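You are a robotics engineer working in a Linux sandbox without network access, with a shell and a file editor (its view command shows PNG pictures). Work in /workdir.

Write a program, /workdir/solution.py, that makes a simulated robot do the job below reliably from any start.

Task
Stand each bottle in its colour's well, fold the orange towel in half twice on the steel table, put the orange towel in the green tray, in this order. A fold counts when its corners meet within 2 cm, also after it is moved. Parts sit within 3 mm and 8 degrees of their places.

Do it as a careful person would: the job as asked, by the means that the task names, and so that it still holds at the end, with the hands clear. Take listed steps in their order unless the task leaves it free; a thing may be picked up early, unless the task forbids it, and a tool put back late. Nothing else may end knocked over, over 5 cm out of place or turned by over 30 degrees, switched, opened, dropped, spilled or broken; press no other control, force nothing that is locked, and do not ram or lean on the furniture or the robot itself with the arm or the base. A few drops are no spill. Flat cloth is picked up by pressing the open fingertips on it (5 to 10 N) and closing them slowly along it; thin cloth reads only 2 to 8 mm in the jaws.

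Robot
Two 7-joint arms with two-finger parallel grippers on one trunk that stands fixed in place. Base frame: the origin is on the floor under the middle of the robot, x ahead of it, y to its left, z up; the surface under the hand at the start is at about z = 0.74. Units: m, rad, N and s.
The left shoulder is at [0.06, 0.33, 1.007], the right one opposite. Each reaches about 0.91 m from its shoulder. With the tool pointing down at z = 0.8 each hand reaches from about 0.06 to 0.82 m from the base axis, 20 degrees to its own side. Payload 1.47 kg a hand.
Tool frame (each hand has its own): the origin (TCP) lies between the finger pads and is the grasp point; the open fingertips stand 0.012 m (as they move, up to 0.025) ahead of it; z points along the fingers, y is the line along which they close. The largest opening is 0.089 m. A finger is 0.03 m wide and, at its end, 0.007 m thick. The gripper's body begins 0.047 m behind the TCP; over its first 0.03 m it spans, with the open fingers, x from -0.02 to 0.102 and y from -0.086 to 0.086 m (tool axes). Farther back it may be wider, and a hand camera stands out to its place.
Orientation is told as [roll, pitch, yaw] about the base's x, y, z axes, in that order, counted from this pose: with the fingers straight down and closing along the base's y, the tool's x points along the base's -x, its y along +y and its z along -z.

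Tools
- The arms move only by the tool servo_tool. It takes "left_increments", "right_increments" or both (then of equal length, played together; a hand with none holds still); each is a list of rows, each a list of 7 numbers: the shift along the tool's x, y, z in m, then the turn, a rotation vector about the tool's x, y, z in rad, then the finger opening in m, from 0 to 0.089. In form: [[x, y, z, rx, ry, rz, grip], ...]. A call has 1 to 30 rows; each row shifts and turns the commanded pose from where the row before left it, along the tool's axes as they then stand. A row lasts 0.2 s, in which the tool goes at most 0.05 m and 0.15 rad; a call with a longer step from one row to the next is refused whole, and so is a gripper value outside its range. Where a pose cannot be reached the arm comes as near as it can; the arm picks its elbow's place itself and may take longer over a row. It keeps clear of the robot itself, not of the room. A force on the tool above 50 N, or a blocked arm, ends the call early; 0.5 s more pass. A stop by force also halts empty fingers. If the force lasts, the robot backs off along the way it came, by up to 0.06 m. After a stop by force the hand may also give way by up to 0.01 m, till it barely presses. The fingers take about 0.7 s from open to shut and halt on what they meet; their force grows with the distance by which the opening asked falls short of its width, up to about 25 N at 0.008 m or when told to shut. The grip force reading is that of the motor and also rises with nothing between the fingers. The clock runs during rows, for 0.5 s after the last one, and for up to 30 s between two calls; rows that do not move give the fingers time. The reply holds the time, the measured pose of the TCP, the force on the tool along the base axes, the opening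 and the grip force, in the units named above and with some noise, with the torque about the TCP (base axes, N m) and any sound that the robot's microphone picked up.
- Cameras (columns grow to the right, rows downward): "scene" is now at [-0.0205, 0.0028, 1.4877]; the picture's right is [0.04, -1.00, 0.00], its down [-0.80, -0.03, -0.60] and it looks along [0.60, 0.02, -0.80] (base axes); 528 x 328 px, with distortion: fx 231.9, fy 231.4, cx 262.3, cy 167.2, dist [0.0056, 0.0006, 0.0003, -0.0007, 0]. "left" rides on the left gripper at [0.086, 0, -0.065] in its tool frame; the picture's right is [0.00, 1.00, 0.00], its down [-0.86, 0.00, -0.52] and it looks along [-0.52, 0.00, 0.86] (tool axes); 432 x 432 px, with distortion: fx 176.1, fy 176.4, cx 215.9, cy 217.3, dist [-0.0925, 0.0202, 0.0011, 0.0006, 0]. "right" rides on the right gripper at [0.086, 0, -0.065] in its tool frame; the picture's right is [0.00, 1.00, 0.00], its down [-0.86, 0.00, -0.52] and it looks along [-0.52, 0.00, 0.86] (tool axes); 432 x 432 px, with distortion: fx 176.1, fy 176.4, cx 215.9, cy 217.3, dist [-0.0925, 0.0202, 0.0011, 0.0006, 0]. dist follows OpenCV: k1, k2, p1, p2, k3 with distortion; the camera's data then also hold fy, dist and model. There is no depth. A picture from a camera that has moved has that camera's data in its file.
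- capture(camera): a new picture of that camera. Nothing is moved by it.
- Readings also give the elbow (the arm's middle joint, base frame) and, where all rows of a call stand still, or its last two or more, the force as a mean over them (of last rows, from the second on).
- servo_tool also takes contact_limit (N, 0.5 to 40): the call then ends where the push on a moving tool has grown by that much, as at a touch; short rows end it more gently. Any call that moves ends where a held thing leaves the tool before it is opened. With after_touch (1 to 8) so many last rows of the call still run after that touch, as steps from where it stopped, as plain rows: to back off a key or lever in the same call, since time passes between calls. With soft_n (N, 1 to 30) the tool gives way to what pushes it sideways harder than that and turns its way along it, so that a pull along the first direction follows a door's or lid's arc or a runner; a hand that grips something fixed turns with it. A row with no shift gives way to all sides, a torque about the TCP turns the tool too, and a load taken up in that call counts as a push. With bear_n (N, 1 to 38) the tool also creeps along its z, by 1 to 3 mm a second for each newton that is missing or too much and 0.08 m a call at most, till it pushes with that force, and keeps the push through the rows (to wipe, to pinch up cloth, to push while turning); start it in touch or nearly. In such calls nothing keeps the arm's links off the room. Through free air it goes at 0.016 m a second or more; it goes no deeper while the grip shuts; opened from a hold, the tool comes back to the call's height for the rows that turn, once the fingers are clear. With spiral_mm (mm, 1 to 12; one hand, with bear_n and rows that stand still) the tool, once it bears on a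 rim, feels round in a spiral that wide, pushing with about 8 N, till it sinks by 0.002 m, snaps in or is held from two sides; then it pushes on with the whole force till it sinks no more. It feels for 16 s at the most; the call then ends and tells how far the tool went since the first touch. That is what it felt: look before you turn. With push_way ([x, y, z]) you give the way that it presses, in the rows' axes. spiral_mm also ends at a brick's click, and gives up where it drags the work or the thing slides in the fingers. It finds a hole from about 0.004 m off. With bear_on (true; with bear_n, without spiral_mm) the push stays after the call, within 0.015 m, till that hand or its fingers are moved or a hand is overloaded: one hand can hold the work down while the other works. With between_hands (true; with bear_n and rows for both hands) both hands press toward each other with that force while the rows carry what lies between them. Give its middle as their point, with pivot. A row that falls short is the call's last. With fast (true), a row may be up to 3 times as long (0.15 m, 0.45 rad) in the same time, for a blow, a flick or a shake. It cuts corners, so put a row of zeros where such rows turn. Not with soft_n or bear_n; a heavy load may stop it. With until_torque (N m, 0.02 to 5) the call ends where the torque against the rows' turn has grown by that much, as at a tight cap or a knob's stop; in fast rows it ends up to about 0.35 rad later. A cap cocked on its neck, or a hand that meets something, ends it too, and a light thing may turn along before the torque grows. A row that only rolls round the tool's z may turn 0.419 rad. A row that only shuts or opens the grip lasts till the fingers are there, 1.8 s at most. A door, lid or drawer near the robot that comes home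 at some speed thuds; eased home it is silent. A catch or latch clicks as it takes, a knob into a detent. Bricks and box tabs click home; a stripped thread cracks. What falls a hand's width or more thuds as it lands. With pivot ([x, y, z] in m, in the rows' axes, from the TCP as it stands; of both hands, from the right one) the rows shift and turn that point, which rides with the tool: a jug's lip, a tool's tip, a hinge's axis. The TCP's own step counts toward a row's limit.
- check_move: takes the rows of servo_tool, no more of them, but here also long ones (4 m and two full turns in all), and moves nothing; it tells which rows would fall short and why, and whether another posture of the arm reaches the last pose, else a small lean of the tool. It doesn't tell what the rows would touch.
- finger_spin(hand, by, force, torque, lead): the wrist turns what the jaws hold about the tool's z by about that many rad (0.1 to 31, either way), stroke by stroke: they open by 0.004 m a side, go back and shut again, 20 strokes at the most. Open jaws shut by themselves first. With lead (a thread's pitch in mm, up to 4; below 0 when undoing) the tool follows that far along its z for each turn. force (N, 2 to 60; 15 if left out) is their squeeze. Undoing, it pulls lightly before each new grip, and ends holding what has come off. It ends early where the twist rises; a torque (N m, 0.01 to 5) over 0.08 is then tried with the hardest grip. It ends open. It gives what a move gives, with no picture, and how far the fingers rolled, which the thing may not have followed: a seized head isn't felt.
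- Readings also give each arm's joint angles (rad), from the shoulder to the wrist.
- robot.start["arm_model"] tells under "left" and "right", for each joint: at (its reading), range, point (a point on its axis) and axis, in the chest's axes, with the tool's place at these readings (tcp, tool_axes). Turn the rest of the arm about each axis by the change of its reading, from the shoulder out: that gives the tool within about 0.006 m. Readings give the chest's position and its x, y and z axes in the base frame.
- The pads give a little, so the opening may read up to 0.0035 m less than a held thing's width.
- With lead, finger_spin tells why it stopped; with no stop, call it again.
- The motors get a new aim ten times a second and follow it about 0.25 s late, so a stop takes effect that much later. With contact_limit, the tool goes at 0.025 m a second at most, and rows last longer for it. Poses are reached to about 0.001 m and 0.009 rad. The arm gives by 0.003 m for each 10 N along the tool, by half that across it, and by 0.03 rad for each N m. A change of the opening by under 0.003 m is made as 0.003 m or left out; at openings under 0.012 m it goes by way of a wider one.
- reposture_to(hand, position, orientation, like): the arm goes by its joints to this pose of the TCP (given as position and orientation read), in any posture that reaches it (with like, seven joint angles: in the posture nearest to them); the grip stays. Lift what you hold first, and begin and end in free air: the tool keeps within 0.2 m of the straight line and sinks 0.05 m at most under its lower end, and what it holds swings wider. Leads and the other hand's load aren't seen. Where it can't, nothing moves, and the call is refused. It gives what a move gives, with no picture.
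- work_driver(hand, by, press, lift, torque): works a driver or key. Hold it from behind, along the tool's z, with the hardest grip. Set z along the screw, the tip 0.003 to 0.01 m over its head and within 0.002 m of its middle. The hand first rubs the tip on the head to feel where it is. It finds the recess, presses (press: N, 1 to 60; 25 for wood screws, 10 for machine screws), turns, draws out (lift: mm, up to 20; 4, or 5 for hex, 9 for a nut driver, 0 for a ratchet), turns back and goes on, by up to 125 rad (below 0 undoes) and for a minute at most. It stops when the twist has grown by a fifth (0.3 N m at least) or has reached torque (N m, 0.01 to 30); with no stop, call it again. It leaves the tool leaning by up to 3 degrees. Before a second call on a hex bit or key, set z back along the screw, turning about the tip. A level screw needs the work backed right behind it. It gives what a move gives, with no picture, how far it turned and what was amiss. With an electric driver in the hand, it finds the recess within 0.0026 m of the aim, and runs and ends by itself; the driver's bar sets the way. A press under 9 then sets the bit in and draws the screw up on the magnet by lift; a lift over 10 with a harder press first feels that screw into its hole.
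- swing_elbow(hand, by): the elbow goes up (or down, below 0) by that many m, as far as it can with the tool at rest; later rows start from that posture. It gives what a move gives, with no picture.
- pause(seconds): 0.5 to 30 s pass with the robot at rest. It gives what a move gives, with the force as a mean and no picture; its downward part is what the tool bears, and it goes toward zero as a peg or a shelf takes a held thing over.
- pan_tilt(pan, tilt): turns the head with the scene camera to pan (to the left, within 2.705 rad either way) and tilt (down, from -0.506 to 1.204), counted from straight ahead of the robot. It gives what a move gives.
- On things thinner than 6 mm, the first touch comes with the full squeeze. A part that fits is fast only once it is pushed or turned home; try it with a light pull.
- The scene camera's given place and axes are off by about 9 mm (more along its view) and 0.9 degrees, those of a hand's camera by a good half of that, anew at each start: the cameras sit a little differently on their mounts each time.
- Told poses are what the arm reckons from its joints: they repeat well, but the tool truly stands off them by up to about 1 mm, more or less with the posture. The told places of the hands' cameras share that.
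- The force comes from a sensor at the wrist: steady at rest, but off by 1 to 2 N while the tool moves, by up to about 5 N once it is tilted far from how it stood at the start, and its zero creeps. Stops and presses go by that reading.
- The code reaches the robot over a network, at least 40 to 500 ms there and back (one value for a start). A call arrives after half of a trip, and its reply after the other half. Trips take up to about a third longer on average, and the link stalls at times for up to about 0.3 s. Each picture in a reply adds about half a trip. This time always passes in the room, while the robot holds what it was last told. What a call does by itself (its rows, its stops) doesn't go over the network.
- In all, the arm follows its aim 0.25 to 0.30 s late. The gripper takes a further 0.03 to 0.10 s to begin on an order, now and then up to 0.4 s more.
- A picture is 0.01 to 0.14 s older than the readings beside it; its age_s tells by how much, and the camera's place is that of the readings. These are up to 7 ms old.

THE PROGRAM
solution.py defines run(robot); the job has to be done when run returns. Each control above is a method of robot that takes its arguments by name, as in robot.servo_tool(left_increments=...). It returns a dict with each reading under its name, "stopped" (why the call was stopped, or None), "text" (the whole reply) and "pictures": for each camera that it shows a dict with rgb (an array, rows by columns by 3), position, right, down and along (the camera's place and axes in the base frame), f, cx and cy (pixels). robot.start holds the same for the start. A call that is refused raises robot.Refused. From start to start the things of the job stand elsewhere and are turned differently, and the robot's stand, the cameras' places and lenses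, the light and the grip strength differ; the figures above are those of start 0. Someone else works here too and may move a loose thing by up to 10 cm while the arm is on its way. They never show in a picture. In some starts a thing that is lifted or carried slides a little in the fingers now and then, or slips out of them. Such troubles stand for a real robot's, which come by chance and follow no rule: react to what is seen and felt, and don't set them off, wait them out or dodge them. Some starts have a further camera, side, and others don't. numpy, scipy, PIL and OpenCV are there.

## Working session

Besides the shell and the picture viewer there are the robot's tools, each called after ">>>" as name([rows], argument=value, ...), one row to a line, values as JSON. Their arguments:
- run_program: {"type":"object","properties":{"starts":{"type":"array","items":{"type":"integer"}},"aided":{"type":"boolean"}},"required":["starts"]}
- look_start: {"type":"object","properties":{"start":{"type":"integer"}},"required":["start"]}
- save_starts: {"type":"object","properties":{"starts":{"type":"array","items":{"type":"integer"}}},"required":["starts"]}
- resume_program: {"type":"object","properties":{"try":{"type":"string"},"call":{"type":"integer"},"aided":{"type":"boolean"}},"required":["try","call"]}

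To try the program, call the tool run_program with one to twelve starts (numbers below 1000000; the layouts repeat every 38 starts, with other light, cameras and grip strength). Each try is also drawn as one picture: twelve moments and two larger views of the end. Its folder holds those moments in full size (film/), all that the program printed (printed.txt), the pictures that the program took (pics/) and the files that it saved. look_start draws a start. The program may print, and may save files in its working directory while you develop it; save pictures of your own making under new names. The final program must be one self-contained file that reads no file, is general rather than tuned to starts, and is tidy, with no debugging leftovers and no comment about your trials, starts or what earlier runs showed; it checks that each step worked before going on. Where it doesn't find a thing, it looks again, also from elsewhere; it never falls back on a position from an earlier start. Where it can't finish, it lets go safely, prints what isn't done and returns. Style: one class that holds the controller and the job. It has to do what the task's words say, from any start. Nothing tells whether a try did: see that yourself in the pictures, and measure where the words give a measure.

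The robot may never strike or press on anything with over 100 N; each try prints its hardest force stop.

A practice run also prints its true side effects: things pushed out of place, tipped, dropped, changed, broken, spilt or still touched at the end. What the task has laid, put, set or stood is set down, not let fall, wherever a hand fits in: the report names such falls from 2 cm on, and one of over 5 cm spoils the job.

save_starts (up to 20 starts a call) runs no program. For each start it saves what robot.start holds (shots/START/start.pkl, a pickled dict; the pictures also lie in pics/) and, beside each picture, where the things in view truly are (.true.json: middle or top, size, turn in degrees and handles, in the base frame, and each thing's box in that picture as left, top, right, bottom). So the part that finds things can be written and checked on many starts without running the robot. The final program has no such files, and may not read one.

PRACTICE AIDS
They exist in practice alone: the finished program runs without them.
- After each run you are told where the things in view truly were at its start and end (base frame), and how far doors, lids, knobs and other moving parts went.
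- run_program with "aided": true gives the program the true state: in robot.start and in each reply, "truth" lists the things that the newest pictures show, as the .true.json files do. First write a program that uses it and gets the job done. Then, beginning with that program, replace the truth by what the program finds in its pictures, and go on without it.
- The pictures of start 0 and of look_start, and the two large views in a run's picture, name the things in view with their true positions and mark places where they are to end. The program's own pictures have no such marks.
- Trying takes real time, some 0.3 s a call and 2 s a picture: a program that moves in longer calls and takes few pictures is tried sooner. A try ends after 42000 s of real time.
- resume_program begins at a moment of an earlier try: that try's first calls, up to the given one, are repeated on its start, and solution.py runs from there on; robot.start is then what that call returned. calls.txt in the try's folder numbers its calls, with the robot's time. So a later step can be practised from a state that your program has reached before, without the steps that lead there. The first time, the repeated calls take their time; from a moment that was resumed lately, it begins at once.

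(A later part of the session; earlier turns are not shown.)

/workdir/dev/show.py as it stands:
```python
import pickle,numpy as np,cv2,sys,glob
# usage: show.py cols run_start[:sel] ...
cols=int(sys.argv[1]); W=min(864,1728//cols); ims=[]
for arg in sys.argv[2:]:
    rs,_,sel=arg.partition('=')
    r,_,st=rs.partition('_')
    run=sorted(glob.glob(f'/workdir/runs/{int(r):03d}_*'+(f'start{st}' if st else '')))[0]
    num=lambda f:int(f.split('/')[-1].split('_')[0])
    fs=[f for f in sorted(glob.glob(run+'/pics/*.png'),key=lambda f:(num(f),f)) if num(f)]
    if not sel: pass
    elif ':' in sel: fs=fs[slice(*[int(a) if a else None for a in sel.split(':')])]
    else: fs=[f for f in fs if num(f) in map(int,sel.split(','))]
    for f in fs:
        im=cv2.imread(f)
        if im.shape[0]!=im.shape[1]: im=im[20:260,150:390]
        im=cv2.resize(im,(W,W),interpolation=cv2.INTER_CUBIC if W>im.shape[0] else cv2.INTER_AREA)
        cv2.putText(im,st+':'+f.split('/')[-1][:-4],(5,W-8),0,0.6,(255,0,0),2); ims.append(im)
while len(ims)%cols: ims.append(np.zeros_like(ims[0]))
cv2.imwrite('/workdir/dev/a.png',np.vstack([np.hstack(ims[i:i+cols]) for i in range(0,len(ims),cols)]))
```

```bash
cd /workdir; ls runs/007_start37; sed -n '/^def run/,$p' runs/007_start37/solution.py; cat runs/007_start37/log.txt | head -80
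```

```text
calls.txt
film
film.png
log.txt
pics
printed.txt
shots.pkl
solution.py
def run(robot):
    b=B(robot)
    C=b.towel(); c=C.mean(0); K,idx,u,v,a=frame(C)
    tray=[t for t in robot.start['truth'] if t['name']=='tray'][0]
    var=int(np.argmin([np.hypot(c[0]-x,c[1]-y) for x,y in [(.5175,-.064),(.501,-.061),(.4985,-.094),(.506,-.06),(.477,-.111),(.597,-.06)]])); print('variant',var,c)
    b.repost('right',[.45,-.3,1.0],tool(0))
    b.repost('left',[.45,.25,1.0],tool(0)); wall('repost')
    w1,w2,w3=[(.03,.04,.04),(.04,.05,.05),(.05,.06,.06),(.03,.03,.03),(.04,.05,.05),(.03,.04,.04)][var]
    if var<4:
        T={'left':((K['NL']+K['FL'])/2-v*.017,tool(a-np.pi/2)),'right':((K['NR']+K['FR'])/2+v*.017,tool(a+np.pi/2))}
        C=hangfold(b,T,w1,.14,-u,-u*.08,cams=('scene','right')); wall('fold1')
        b.move('left',[.45,.3,1.0],tool(0))
        e=C.mean(0); p=e-u*.067
        b.move('right',at(p,.92),tool(a))
        b.move('left',at(p+v*.33,.92),tool(np.pi/2,-.6))
        C=hangfold(b,{'right':(p,tool(a))},w2,.21,-v,-v*.1,cams=('scene','left'),zend=.777); wall('fold2')
        p=p-v*.1
        p=C.mean(0)-u*.065; p=p-v*(.205-w3/2-.012)
        R=tool(a)
    else:
        T={'left':((K['NL']+K['NR'])/2+u*.017,tool(a-np.pi)),'right':((K['FL']+K['FR'])/2-u*.025,tool(a))}
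        b.move('left',[.36,.15,1.0],tool(-np.pi/2-.3))
        C=hangfold(b,T,w1,.21,-v,-v*.1-u*.01,cams=('scene','right')); wall('fold1')
        e=C.mean(0)
        b.path('mid',{'left':[(at(e+v*.03-u*.1,.95),tool(-np.pi/2),None)],'right':[(at(e-v*.25+u*.05,.95),tool(-np.pi/2+.3),None)]})
        T={'left':(e-v*.02,tool(a-np.pi/2)),'right':(e-v*.185,tool(a-np.pi/2))}
        T['left']=(e-v*.02,tool(a+np.pi/2))
        b.move('left',at(e+v*.03,.97),tool(0)); b.move('left',at(e+v*.03,.97),tool(np.pi/2))
        C=hangfold(b,T,w2,.14,-u,-u*.08,cams=('scene','left'),zend=.777); wall('fold2')
        b.move('left',at(e+v*.25,.92),tool(np.pi/2,-.6))
        p=C.mean(0)-u*.065; p=p-v*(.205-w3/2-.012); R=tool(a)
        b.move('right',at(p,.92),R)
    b.move('right',at(p+v*.09,.92),tool(a,.3)); b.snap('right')
    ty=np.radians(tray['yaw']+90); tu=np.array([np.cos(ty),np.sin(ty),0]); tc=np.array(tray['top'])
    pinch(b,{'right':(p,R)},w3); b.snap('left'); b.towel('pinched3')
    H=.74+.025+.2-w3+.004
    b.move('right',at(p+v*.1,H+.05),R,v=.015); b.snap('left','scene'); b.towel('hang3')
    R2=tool(ty+np.pi/2) # tool y along the tray
    d=-tu; E=tc+d*.07; n=H-.783
    b.move('right',at(E-d*(n+.02),H+.05),R2,v=.015,w=.06,still=3)
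    b.path('lay',{'right':[(at(E-d*(n+.02),H+.005),R2,None),(at(E-d*(n-.02),H-.02),R2,None),(at(E,.783),R2,None)]},v=.012); b.snap('scene'); b.towel('laid3')
    b.fingers(['right'],w3)
    b.move('right',at(E,.92),R2); b.move('right',at(tc,.92),tool(ty+np.pi/2,.3)); b.snap('right','scene'); b.towel('free3'); wall('end')
    b.save()
TOWEL  [[.354,-.269,.741],[.634,-.275,.741],[.649,.147,.741],[.369,.154,.741]] 0.742 1.0 d [280 280 422 423 504 510]
variant 1 [ 0.5015 -0.0608  0.741 ]
ik [ 0.0769 -0.283   0.      2.2373  0.0001  1.1873  0.0769] 9.12049656360003e-06
repost     5.2 right [0.4495, -0.2996, 0.9999] F [0.0, 0.0, 0.2] w 0.0888 0.0 q [0.089, -0.283, -0.01, 2.238, -0.003, 1.19, 0.079] None
ik [ 0.2026 -0.2594  0.      2.2153 -0.0002  1.1858  0.2026] 6.815132450353833e-06
repost     9.2 left [0.4499, 0.2501, 1.0] F [0.1, 0.0, 0.0] w 0.0888 0.1 q [0.209, -0.262, -0.005, 2.217, -0.005, 1.185, 0.206] None
WALL repost 24
above      13.0 left [0.5085, 0.1326, 0.7933] F [0.1, -0.2, 0.6] w 0.0404 0.1 q [0.335, 0.335, 0.079, 2.161, -0.033, 0.644, -1.159] None
above      13.0 right [0.4955, -0.2556, 0.7934] F [0.0, -0.4, 0.4] w 0.0404 0.1 q [0.211, 0.208, -0.04, 2.351, 0.014, 0.581, -1.384] None
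down       14.3 left [0.5083, 0.1337, 0.7707] F [0.0, -0.1, 0.0] w 0.0404 0.2 q [0.34, 0.386, 0.072, 2.166, -0.051, 0.592, -1.141] None
down       14.3 right [0.4946, -0.2555, 0.7703] F [0.0, -0.1, 0.4] w 0.0404 0.1 q [0.206, 0.265, -0.035, 2.358, 0.017, 0.518, -1.393] None
fingers    16.1 left [0.5093, 0.1332, 0.7658] F [-1.2, 0.8, 8.6] w 0.0404 0.7 q [0.342, 0.4, 0.072, 2.164, -0.056, 0.578, -1.14] None
fingers    16.1 right [0.4954, -0.2552, 0.7653] F [-1.2, -0.5, 7.9] w 0.0404 0.6 q [0.204, 0.281, -0.031, 2.356, 0.019, 0.503, -1.395] None
shut       19.9 left [0.5098, 0.133, 0.7664] F [0.1, -0.3, 6.2] w 0.0024 28.4 q [0.344, 0.398, 0.07, 2.162, -0.061, 0.579, -1.138] None
shut       19.9 right [0.4954, -0.2546, 0.7661] F [-0.9, 0.6, 5.8] w 0.0024 28.0 q [0.201, 0.278, -0.03, 2.358, 0.021, 0.499, -1.398] None
TOWEL pinched [[.376,-.27,.741],[.615,-.275,.741],[.631,.148,.741],[.39,.153,.741]] 0.758 0.9 d [239 241 423 423 484 490]
lift       23.6 left [0.5075, 0.1341, 0.895] F [0.1, -0.5, -0.2] w 0.0024 28.1 q [0.314, 0.148, 0.099, 2.077, -0.012, 0.923, -1.175] None
lift       23.6 right [0.4936, -0.2551, 0.8964] F [0.2, 0.6, -0.1] w 0.0024 27.8 q [0.197, -0.002, -0.026, 2.255, -0.003, 0.899, -1.37] None
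TOWEL hang [[.486,-.274,.751],[.497,-.269,.748],[.511,.152,.749],[.506,.147,.746]] 0.888 0.1 d [  8  12 416 421 422 427]
over       28.7 left [0.5697, 0.1327, 0.9004] F [0.1, -0.7, -0.1] w 0.0024 28.1 q [0.297, 0.319, 0.084, 1.827, -0.037, 0.998, -1.199] None
over       28.7 right [0.556, -0.2567, 0.9] F [-0.2, 0.2, -0.1] w 0.0024 28.4 q [0.178, 0.173, -0.035, 2.032, 0.01, 0.932, -1.407] None
lay        33.1 left [0.4284, 0.1338, 0.7738] F [0.4, 0.0, 0.7] w 0.0024 27.9 q [0.353, 0.199, 0.131, 2.445, -0.049, 0.496, -1.063] None
lay        33.1 right [0.4135, -0.2528, 0.7747] F [0.2, 0.0, 0.4] w 0.0024 27.8 q [0.209, 0.052, 0.005, 2.641, 0.009, 0.449, -1.34] None
TOWEL laid [[.527,-.278,.741],[.534,-.272,.741],[.55,.149,.742],[.547,.145,.741]] 0.767 0.5 d [  5   9 417 421 423 428]
fingers    37.8 left [0.4287, 0.134, 0.774] F [0.2, 0.0, 0.2] w 0.0244 0.1 q [0.351, 0.199, 0.131, 2.445, -0.047, 0.497, -1.065] None
fingers    37.8 right [0.4137, -0.2529, 0.7749] F [0.1, -0.1, -0.1] w 0.0244 0.0 q [0.208, 0.052, 0.005, 2.641, 0.009, 0.45, -1.34] None
up         39.7 left [0.4129, 0.1358, 0.9199] F [0.2, -0.2, -0.1] w 0.0244 0.1 q [0.353, -0.166, 0.148, 2.36, 0.026, 0.946, -1.114] None
up         39.7 right [0.3988, -0.2534, 0.9187] F [0.0, -0.3, 0.2] w 0.0244 0.1 q [0.218, -0.354, 0.007, 2.539, -0.002, 0.96, -1.33] None
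TOWEL free [[.527,-.278,.741],[.535,-.272,.741],[.55,.149,.742],[.547,.144,.741]] 0.758 0.53 d [  6  10 416 421 422 428]
WALL fold1 256
move       45.6 left [0.4512, 0.3003, 0.9998] F [0.2, 0.0, 0.3] w 0.0244 0.0 q [0.014, -0.283, 0.056, 2.238, 0.017, 1.185, 0.063] None
move       48.9 right [0.474, -0.0621, 0.9202] F [-0.2, -0.1, 0.1] w 0.0244 0.0 q [0.281, 0.133, 0.307, 2.026, -0.052, 0.991, 0.642] None
move       52.3 left [0.4799, 0.2674, 0.9194] F [0.2, 0.1, -0.1] w 0.0244 0.0 q [-0.101, -0.03, -0.028, 2.286, 0.686, 1.089, 1.051] None
above      54.1 right [0.4729, -0.0626, 0.7918] F [0.1, -0.4, 0.5] w 0.0496 0.0 q [0.311, 0.354, 0.267, 2.15, -0.157, 0.653, 0.709] None
down       55.4 right [0.4724, -0.0631, 0.7691] F [-0.1, -0.2, 0.1] w 0.0496 0.1 q [0.318, 0.405, 0.253, 2.161, -0.171, 0.592, 0.724] None
fingers    57.2 right [0.4733, -0.0621, 0.7649] F [-1.7, -0.3, 6.6] w 0.05 0.0 q [0.325, 0.417, 0.248, 2.157, -0.18, 0.581, 0.731] None
shut       64.9 right [0.4742, -0.0617, 0.7668] F [0.4, -0.7, 6.4] w 0.0056 3.3 q [0.321, 0.412, 0.251, 2.159, -0.176, 0.578, 0.726] None
TOWEL pinched [[.526,-.255,.741],[.533,-.247,.742],[.548,.128,.742],[.546,.124,.741]] 0.774 0.47 d [  5  11 371 375 380 384]
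lift       69.3 right [0.4718, -0.0632, 0.9596] F [0.0, -0.1, -0.8] w 0.0056 3.1 q [0.279, 0.082, 0.304, 1.969, -0.024, 1.098, 0.62] None
TOWEL hang [[.498,-.106,.741],[.505,-.1,.745],[.541,-.064,.745],[.535,-.074,.744]] 0.953 0.09 d [10 12 40 49 51 60]
over       75.0 right [0.475, 0.0405, 0.9651] F [0.0, 0.0, -0.5] w 0.0056 2.9 q [0.421, 0.316, 0.36, 1.663, -0.12, 1.194, 0.831] None
lay        81.0 right [0.4716, -0.1628, 0.7759] F [-0.1, 0.3, 1.0] w 0.006 4.3 q [0.171, 0.264, 0.209, 2.347, -0.108, 0.534, 0.487] None
TOWEL laid [[.52,-.004,.741],[.52,-.001,.75],[.549,.023,.754],[.538,-.001,.741]] 0.781 0.28 d [ 9 18 20 29 38 42]
fingers    85.3 right [0.4711, -0.1632, 0.7758] F [-0.2, -0.4, 0.1] w 0.0248 0.0 q [0.169, 0.262, 0.209, 2.349, -0.108, 0.534, 0.487] None
up         87.3 right [0.4702, -0.1781, 0.9189] F [-0.2, -0.6, -0.4] w 0.0248 0.1 q [0.126, -0.051, 0.225, 2.239, 0.017, 0.953, 0.361] None
TOWEL free [[.521,-.003,.741],[.52,-.001,.75],[.549,.023,.756],[.538,-.001,.741]] 0.782 0.29 d [ 9 17 20 30 38 41]
WALL fold2 668
move       91.4 right [0.4659, -0.0716, 0.9207] F [0.1, -0.5, 0.0] w 0.0248 0.0 q [0.227, -0.056, 0.393, 2.32, -0.26, 0.649, 0.836] None
above      93.9 right [0.463, -0.1624, 0.7908] F [-0.1, 0.0, 0.1] w 0.05 0.0 q [0.143, 0.208, 0.248, 2.367, -0.098, 0.576, 0.49] None
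down       95.3 right [0.4634, -0.162, 0.7704] F [0.0, -0.3, 0.4] w 0.05 0.1 q [0.145, 0.262, 0.239, 2.374, -0.113, 0.513, 0.499] None
fingers    97.1 right [0.4646, -0.1604, 0.7649] F [-1.1, 0.3, 6.6] w 0.0504 1.6 q [0.145, 0.279, 0.237, 2.372, -0.115, 0.49, 0.497] None
shut       104.8 right [0.4655, -0.1608, 0.7679] F [-0.5, 0.0, 7.1] w 0.0064 10.4 q [0.15, 0.274, 0.234, 2.368, -0.122, 0.501, 0.504] None
TOWEL pinched3 [[.517,.011,.741],[.525,-.01,.741],[.547,.01,.741],[.539,.009,.741]] 0.782 0.27 d [ 8 22 22 24 30 30]
move       110.7 right [0.4648, -0.0623, 0.9649] F [0.2, -0.4, -0.5] w 0.0036 27.8 q [0.251, 0.07, 0.342, 1.967, -0.024, 1.124, 0.627] None
TOWEL hang3 [[.501,-.057,.756],[.507,-.066,.773],[.523,-.048,.763],[.519,-.056,.767]] 0.983 0.08 d [10 17 20 21 25 26]
move       122.2 right [0.6727, -0.4864, 0.9686] F [0.2, -0.2, -0.1] w 0.0036 28.1 q [-0.312, 0.581, 0.091, 1.237, -0.047, 1.321, -1.593] None
lay        127.5 right [0.5184, -0.4541, 0.784] F [0.8, -0.5, 2.1] w 0.0036 27.8 q [-0.349, 0.314, 0.084, 2.229, -0.054, 0.593, -1.58] None
TOWEL laid3 [[.694,-.435,.746],[.683,-.426,.749],[.656,-.426,.745],[.654,-.428,.747]] 0.801 0.23 d [ 3 15 27 29 39 41]
fingers    131.5 right [0.5183, -0.454, 0.7833] F [0.1, -0.2, 0.1] w 0.0496 0.2 q [-0.349, 0.318, 0.084, 2.227, -0.054, 0.597, -1.58] None
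move       133.3 right [0.518, -0.4547, 0.9201] F [-0.3, 0.1, -0.1] w 0.0496 0.1 q [-0.363, 0.068, 0.096, 2.103, -0.003, 0.972, -1.628] None
move       135.0 right [0.5873, -0.4695, 0.9202] F [-0.7, -0.4, 0.4] w 0.0496 0.1 q [-0.456, 0.325, 0.098, 1.775, 0.297, 1.105, -1.869] None
TOWEL free3 [[.695,-.435,.746],[.685,-.426,.748],[.656,-.425,.745],[.654,-.427,.747]] 0.808 0.23 d [ 3 14 29 31 40 42]
WALL end 1261
```

```bash
cd /workdir; for s in 13 23 36 16 3; do echo == $s; grep -E "TOWEL|shut|variant|WALL" runs/007_start$s/log.txt | sed 's/ q \[.*\]//' | cut -c1-190; done
```

```text
== 13
TOWEL  [[.339,-.326,.741],[.619,-.32,.741],[.616,.102,.741],[.336,.097,.741]] 0.742 1.0 d [280 280 422 423 504 510]
variant 4 [ 0.4775 -0.1118  0.741 ]
WALL repost 21
shut       26.1 left [0.356, -0.1144, 0.7663] F [0.6, 0.2, 6.2] w 0.0031 3.2 None
shut       26.1 right [0.593, -0.1097, 0.7667] F [0.6, 0.0, 5.9] w 0.0027 4.2 None
TOWEL pinched [[.341,-.307,.741],[.621,-.301,.741],[.617,.082,.741],[.337,.074,.741]] 0.759 0.94 d [280 280 381 383 470 477]
TOWEL hang [[.336,-.114,.746],[.615,-.118,.747],[.617,-.101,.747],[.339,-.11,.751]] 0.957 0.06 d [  7  17 276 278 279 281]
TOWEL laid [[.324,-.027,.741],[.604,-.021,.741],[.605,-.016,.743],[.327,-.027,.743]] 0.765 0.51 d [  4   5 277 278 280 281]
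TOWEL free [[.324,-.027,.741],[.604,-.022,.741],[.606,-.016,.743],[.327,-.027,.743]] 0.758 0.53 d [  4   7 277 279 280 282]
WALL fold1 323
shut       69.0 left [0.4669, -0.044, 0.7673] F [0.0, 0.2, 7.4] w 0.0024 21.5 None
shut       69.0 right [0.4708, -0.2072, 0.7683] F [-0.5, 2.0, 7.3] w 0.0037 21.5 None
TOWEL pinched [[.345,-.03,.741],[.587,-.029,.741],[.586,-.022,.743],[.349,-.034,.743]] 0.768 0.45 d [  6   7 237 238 241 242]
TOWEL hang [[.41,-.065,.741],[.495,-.074,.741],[.48,-.03,.744],[.451,-.045,.744]] 0.886 0.15 d [33 46 47 53 78 85]
TOWEL laid [[.424,-.082,.741],[.534,-.108,.741],[.504,-.035,.741],[.478,-.053,.741]] 0.775 0.29 d [ 32  61  78  79  93 113]
TOWEL free [[.423,-.083,.741],[.534,-.108,.741],[.503,-.035,.741],[.477,-.053,.741]] 0.773 0.31 d [ 32  62  79  79  93 114]
WALL fold2 690
shut       108.6 right [0.4255, -0.2385, 0.7687] F [1.1, 0.0, 6.8] w 0.0041 4.5 None
TOWEL pinched3 [[.418,-.101,.741],[.531,-.115,.741],[.506,-.055,.741],[.47,-.068,.741]] 0.77 0.31 d [ 38  62  65  77  99 114]
TOWEL hang3 [[.385,-.1,.741],[.481,-.18,.75],[.48,-.176,.749],[.442,-.121,.741]] 0.955 0.14 d [  4  61  67  71 122 125]
TOWEL laid3 [[.58,-.44,.745],[.646,-.386,.745],[.604,-.359,.745],[.608,-.371,.745]] 0.811 0.27 d [13 41 50 74 84 85]
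TOWEL free3 [[.58,-.44,.745],[.646,-.383,.745],[.605,-.358,.745],[.608,-.371,.745]] 0.81 0.28 d [13 40 48 74 86 87]
WALL end 1185
== 23
TOWEL  [[.346,-.299,.741],[.626,-.311,.741],[.651,.11,.741],[.371,.123,.741]] 0.742 1.0 d [280 280 422 423 503 510]
variant 2 [ 0.4985 -0.0943  0.741 ]
WALL repost 19
shut       23.7 left [0.5115, 0.0989, 0.7662] F [0.1, 1.0, 6.8] w 0.0024 27.9 None
shut       23.7 right [0.489, -0.2875, 0.7664] F [-1.2, 0.7, 7.8] w 0.0028 4.8 None
TOWEL pinched [[.37,-.301,.741],[.608,-.311,.741],[.631,.112,.741],[.393,.121,.741]] 0.758 0.89 d [238 238 423 424 483 489]
TOWEL hang [[.477,-.307,.745],[.488,-.302,.742],[.525,.118,.745],[.512,.114,.741]] 0.882 0.12 d [ 12  14 417 422 422 428]
TOWEL laid [[.522,-.311,.741],[.528,-.305,.742],[.552,.115,.742],[.548,.111,.741]] 0.767 0.5 d [  6   9 416 421 423 427]
TOWEL free [[.522,-.311,.741],[.528,-.305,.742],[.552,.115,.742],[.549,.111,.741]] 0.758 0.54 d [  5   9 417 421 423 427]
WALL fold1 279
shut       62.4 right [0.4722, -0.0934, 0.7669] F [-0.5, 1.0, 7.0] w 0.0112 27.6 None
TOWEL pinched [[.522,-.288,.741],[.528,-.282,.742],[.554,.092,.742],[.551,.088,.741]] 0.781 0.46 d [  5   9 371 375 377 381]
TOWEL hang [[.49,-.138,.741],[.515,-.119,.744],[.523,-.103,.743],[.491,-.073,.741]] 0.954 0.1 d [18 32 44 48 52 65]
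TOWEL laid [[.501,-.048,.741],[.522,-.052,.741],[.544,-.01,.741],[.485,.012,.741]] 0.784 0.28 d [21 47 57 62 63 74]
TOWEL free [[.501,-.048,.741],[.522,-.052,.741],[.544,-.009,.741],[.485,.012,.741]] 0.775 0.3 d [21 48 58 62 63 74]
WALL fold2 608
shut       100.4 right [0.4429, -0.1832, 0.7686] F [0.3, 0.1, 7.2] w 0.0072 14.1 None
TOWEL pinched3 [[.5,-.061,.741],[.52,-.07,.741],[.538,-.03,.741],[.478,-.006,.741]] 0.776 0.26 d [22 44 49 59 65 77]
TOWEL hang3 [[.487,-.081,.741],[.52,-.105,.789],[.535,-.069,.78],[.475,-.071,.751]] 0.963 0.08 d [19 40 63 63 67 68]
TOWEL laid3 [[.641,-.466,.745],[.643,-.437,.759],[.627,-.414,.745],[.612,-.472,.745]] 0.794 0.22 d [30 31 32 49 54 60]
TOWEL free3 [[.641,-.465,.745],[.643,-.436,.758],[.627,-.414,.745],[.612,-.471,.745]] 0.781 0.28 d [30 30 32 49 53 59]
WALL end 1164
== 36
TOWEL  [[.375,-.276,.741],[.655,-.275,.741],[.66,.147,.741],[.38,.147,.741]] 0.742 1.0 d [280 280 422 423 504 510]
variant 0 [ 0.5175 -0.0643  0.741 ]
WALL repost 21
shut       22.1 left [0.5218, 0.1283, 0.7666] F [-0.8, 0.0, 7.7] w 0.0024 3.9 None
shut       22.1 right [0.5166, -0.257, 0.7662] F [-0.5, 0.4, 6.5] w 0.0017 0.8 None
TOWEL pinched [[.392,-.277,.741],[.643,-.276,.741],[.645,.147,.741],[.397,.146,.741]] 0.753 0.95 d [248 251 423 423 488 494]
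TOWEL hang [[.391,-.244,.741],[.671,-.22,.741],[.543,.163,.743],[.49,.155,.741]] 0.877 0.79 d [ 54 281 404 411 416 434]
TOWEL laid [[.393,-.217,.741],[.673,-.201,.741],[.552,.201,.741],[.503,.186,.741]] 0.785 0.73 d [ 51 280 418 420 423 447]
TOWEL free [[.393,-.217,.741],[.673,-.201,.741],[.555,.202,.741],[.503,.186,.741]] 0.785 0.74 d [ 54 280 418 420 423 449]
WALL fold1 227
shut       63.5 right [0.4655, -0.0064, 0.7659] F [-0.8, 0.1, 7.2] w 0.0029 5.7 None
TOWEL pinched [[.382,-.193,.741],[.662,-.201,.741],[.546,.198,.741],[.488,.177,.741]] 0.781 0.71 d [ 62 280 385 416 416 424]
TOWEL hang [[.393,.0,.749],[.587,-.122,.741],[.487,.141,.741],[.441,-.006,.751]] 0.958 0.27 d [ 48 154 170 187 229 281]
TOWEL laid [[.39,.066,.741],[.572,-.052,.741],[.541,.152,.741],[.435,.065,.742]] 0.791 0.33 d [ 45 137 174 180 206 217]
TOWEL free [[.39,.068,.741],[.572,-.052,.741],[.543,.152,.741],[.435,.066,.742]] 0.792 0.34 d [ 45 138 175 181 206 218]
WALL fold2 571
shut       95.1 right [0.4226, -0.1119, 0.7668] F [-0.7, 0.5, 8.1] w 0.0077 23.4 None
TOWEL pinched3 [[.381,.052,.741],[.573,-.054,.741],[.54,.151,.741],[.426,.054,.742]] 0.793 0.33 d [ 45 150 182 187 208 219]
TOWEL hang3 [[.387,.03,.783],[.583,-.073,.741],[.506,.135,.741],[.422,-.036,.778]] 0.973 0.26 d [ 75 164 169 194 222 225]
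TOWEL laid3 [[.63,-.463,.745],[.667,-.222,.741],[.537,-.207,.741],[.582,-.39,.745]] 0.815 0.31 d [ 87 131 188 188 244 272]
TOWEL free3 [[.628,-.463,.745],[.666,-.221,.741],[.537,-.207,.741],[.582,-.39,.745]] 0.815 0.31 d [ 86 130 188 189 245 272]
WALL end 884
== 16
TOWEL  [[.443,-.267,.741],[.723,-.278,.741],[.745,.144,.741],[.466,.155,.741]] 0.742 1.0 d [279 280 423 423 504 510]
variant 5 [ 0.5943 -0.0615  0.741 ]
WALL repost 22
shut       23.3 left [0.4735, -0.058, 0.7658] F [0.2, 0.8, 6.7] w 0.0 22.2 None
shut       23.3 right [0.7106, -0.0656, 0.7664] F [-2.1, -0.7, 7.7] w 0.0021 26.9 None
TOWEL pinched [[.46,-.264,.741],[.741,-.257,.741],[.752,.126,.743],[.478,.148,.741]] 0.753 0.97 d [275 281 383 412 483 487]
TOWEL hang [[.529,-.196,.741],[.751,-.081,.741],[.78,.059,.789],[.554,.073,.741]] 0.919 0.48 d [151 231 250 250 270 361]
TOWEL laid [[.535,-.202,.741],[.752,-.07,.741],[.798,.006,.766],[.554,.077,.741]] 0.881 0.49 d [ 92 247 254 255 280 336]
TOWEL free [[.535,-.202,.741],[.752,-.07,.741],[.799,.005,.769],[.553,.077,.741]] 0.794 0.5 d [ 93 247 254 258 280 337]
WALL fold1 243
shut       67.7 left [0.6604, -0.0684, 0.7686] F [-0.7, 0.7, 7.0] w 0.0065 6.6 None
shut       67.7 right [0.6524, -0.2318, 0.7646] F [-2.0, 0.1, 6.9] w 0.0 20.0 None
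TOWEL pinched [[.53,-.183,.741],[.747,-.069,.741],[.78,.005,.773],[.586,.075,.741]] 0.791 0.41 d [ 87 209 216 245 264 314]
TOWEL hang [[.523,-.19,.741],[.75,-.087,.741],[.752,-.02,.769],[.61,.051,.741]] 0.853 0.35 d [ 73 161 197 249 256 287]
TOWEL laid [[.522,-.19,.741],[.75,-.088,.741],[.752,-.02,.769],[.61,.051,.741]] 0.854 0.35 d [ 74 161 197 250 257 287]
TOWEL free [[.522,-.198,.741],[.751,-.088,.741],[.754,-.022,.773],[.61,.056,.741]] 0.807 0.37 d [ 73 167 202 254 269 293]
WALL fold2 616
shut       102.9 right [0.5868, -0.2336, 0.7646] F [-0.8, -0.2, 8.3] w 0.0 21.6 None
TOWEL pinched3 [[.522,-.198,.741],[.751,-.088,.741],[.754,-.022,.773],[.61,.056,.741]] 0.807 0.37 d [ 73 167 202 254 269 293]
TOWEL hang3 [[.522,-.198,.741],[.751,-.088,.741],[.754,-.022,.773],[.61,.056,.741]] 0.807 0.37 d [ 73 167 202 254 269 293]
TOWEL laid3 [[.522,-.198,.741],[.751,-.088,.741],[.754,-.022,.773],[.61,.056,.741]] 0.807 0.37 d [ 73 167 202 254 269 293]
TOWEL free3 [[.522,-.198,.741],[.751,-.088,.741],[.754,-.022,.773],[.61,.056,.741]] 0.807 0.37 d [ 73 167 202 254 269 293]
WALL end 781
== 3
TOWEL  [[.366,-.274,.741],[.647,-.268,.741],[.645,.152,.741],[.365,.149,.741]] 0.742 1.0 d [280 281 420 423 503 509]
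variant 3 [ 0.5057 -0.0603  0.741 ]
WALL repost 22
shut       23.1 left [0.5062, 0.1328, 0.7655] F [-0.6, -0.6, 6.6] w 0.0004 0.5 None
shut       23.1 right [0.507, -0.2533, 0.7662] F [0.4, 0.1, 5.2] w 0.0008 0.4 None
TOWEL pinched [[.383,-.275,.741],[.633,-.27,.741],[.631,.153,.741],[.382,.149,.741]] 0.753 0.95 d [249 250 423 424 488 495]
TOWEL hang [[.38,-.274,.741],[.652,-.261,.741],[.645,.153,.741],[.37,.148,.741]] 0.745 1.0 d [272 275 414 422 497 503]
TOWEL laid [[.38,-.274,.741],[.652,-.261,.741],[.645,.153,.741],[.37,.148,.741]] 0.745 1.0 d [272 275 414 422 497 503]
TOWEL free [[.38,-.274,.741],[.652,-.261,.741],[.645,.153,.741],[.37,.148,.741]] 0.745 1.0 d [272 275 414 422 497 503]
WALL fold1 165
shut       65.7 right [0.446, -0.0595, 0.7658] F [-0.2, -0.5, 6.8] w 0.0008 1.1 None
TOWEL pinched [[.366,-.257,.741],[.641,-.265,.741],[.638,.153,.741],[.364,.125,.741]] 0.769 0.97 d [275 275 382 418 478 492]
TOWEL hang [[.366,-.258,.741],[.641,-.265,.741],[.638,.153,.741],[.364,.125,.741]] 0.769 0.97 d [275 275 383 418 478 493]
TOWEL laid [[.366,-.258,.741],[.641,-.265,.741],[.638,.153,.741],[.364,.125,.741]] 0.769 0.97 d [275 275 383 418 478 493]
TOWEL free [[.366,-.258,.741],[.641,-.265,.741],[.638,.153,.741],[.364,.125,.741]] 0.769 0.97 d [275 275 383 418 478 493]
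WALL fold2 342
shut       98.3 right [0.4419, -0.2392, 0.7658] F [-0.4, 0.3, 7.5] w 0.0 22.4 None
TOWEL pinched3 [[.371,-.264,.741],[.644,-.266,.741],[.638,.153,.741],[.364,.127,.741]] 0.764 0.98 d [273 275 391 419 483 495]
TOWEL hang3 [[.37,-.264,.741],[.644,-.266,.741],[.638,.153,.741],[.364,.127,.741]] 0.764 0.99 d [274 275 391 419 483 496]
TOWEL laid3 [[.37,-.264,.741],[.644,-.266,.741],[.638,.153,.741],[.364,.127,.741]] 0.764 0.99 d [274 275 391 419 483 496]
TOWEL free3 [[.37,-.264,.741],[.644,-.266,.741],[.638,.153,.741],[.364,.127,.741]] 0.764 0.99 d [274 275 391 419 483 496]
WALL end 530
```

```bash
cd /workdir; python3 dev/show.py 4 7_37; ls runs/007_start37/pics
```

```text
000_left.json
000_left.png
000_right.json
000_right.png
000_scene.json
000_scene.png
013_scene.json
013_scene.png
014_right.json
014_right.png
019_scene.json
019_scene.png
020_right.json
020_right.png
025_scene.json
025_scene.png
026_right.json
026_right.png
040_scene.json
040_scene.png
041_left.json
041_left.png
047_scene.json
047_scene.png
048_left.json
048_left.png
053_scene.json
053_scene.png
054_left.json
054_left.png
057_right.json
057_right.png
064_left.json
064_left.png
068_left.json
068_left.png
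069_scene.json
069_scene.png
076_scene.json
076_scene.png
082_right.json
082_right.png
083_scene.json
083_scene.png
```

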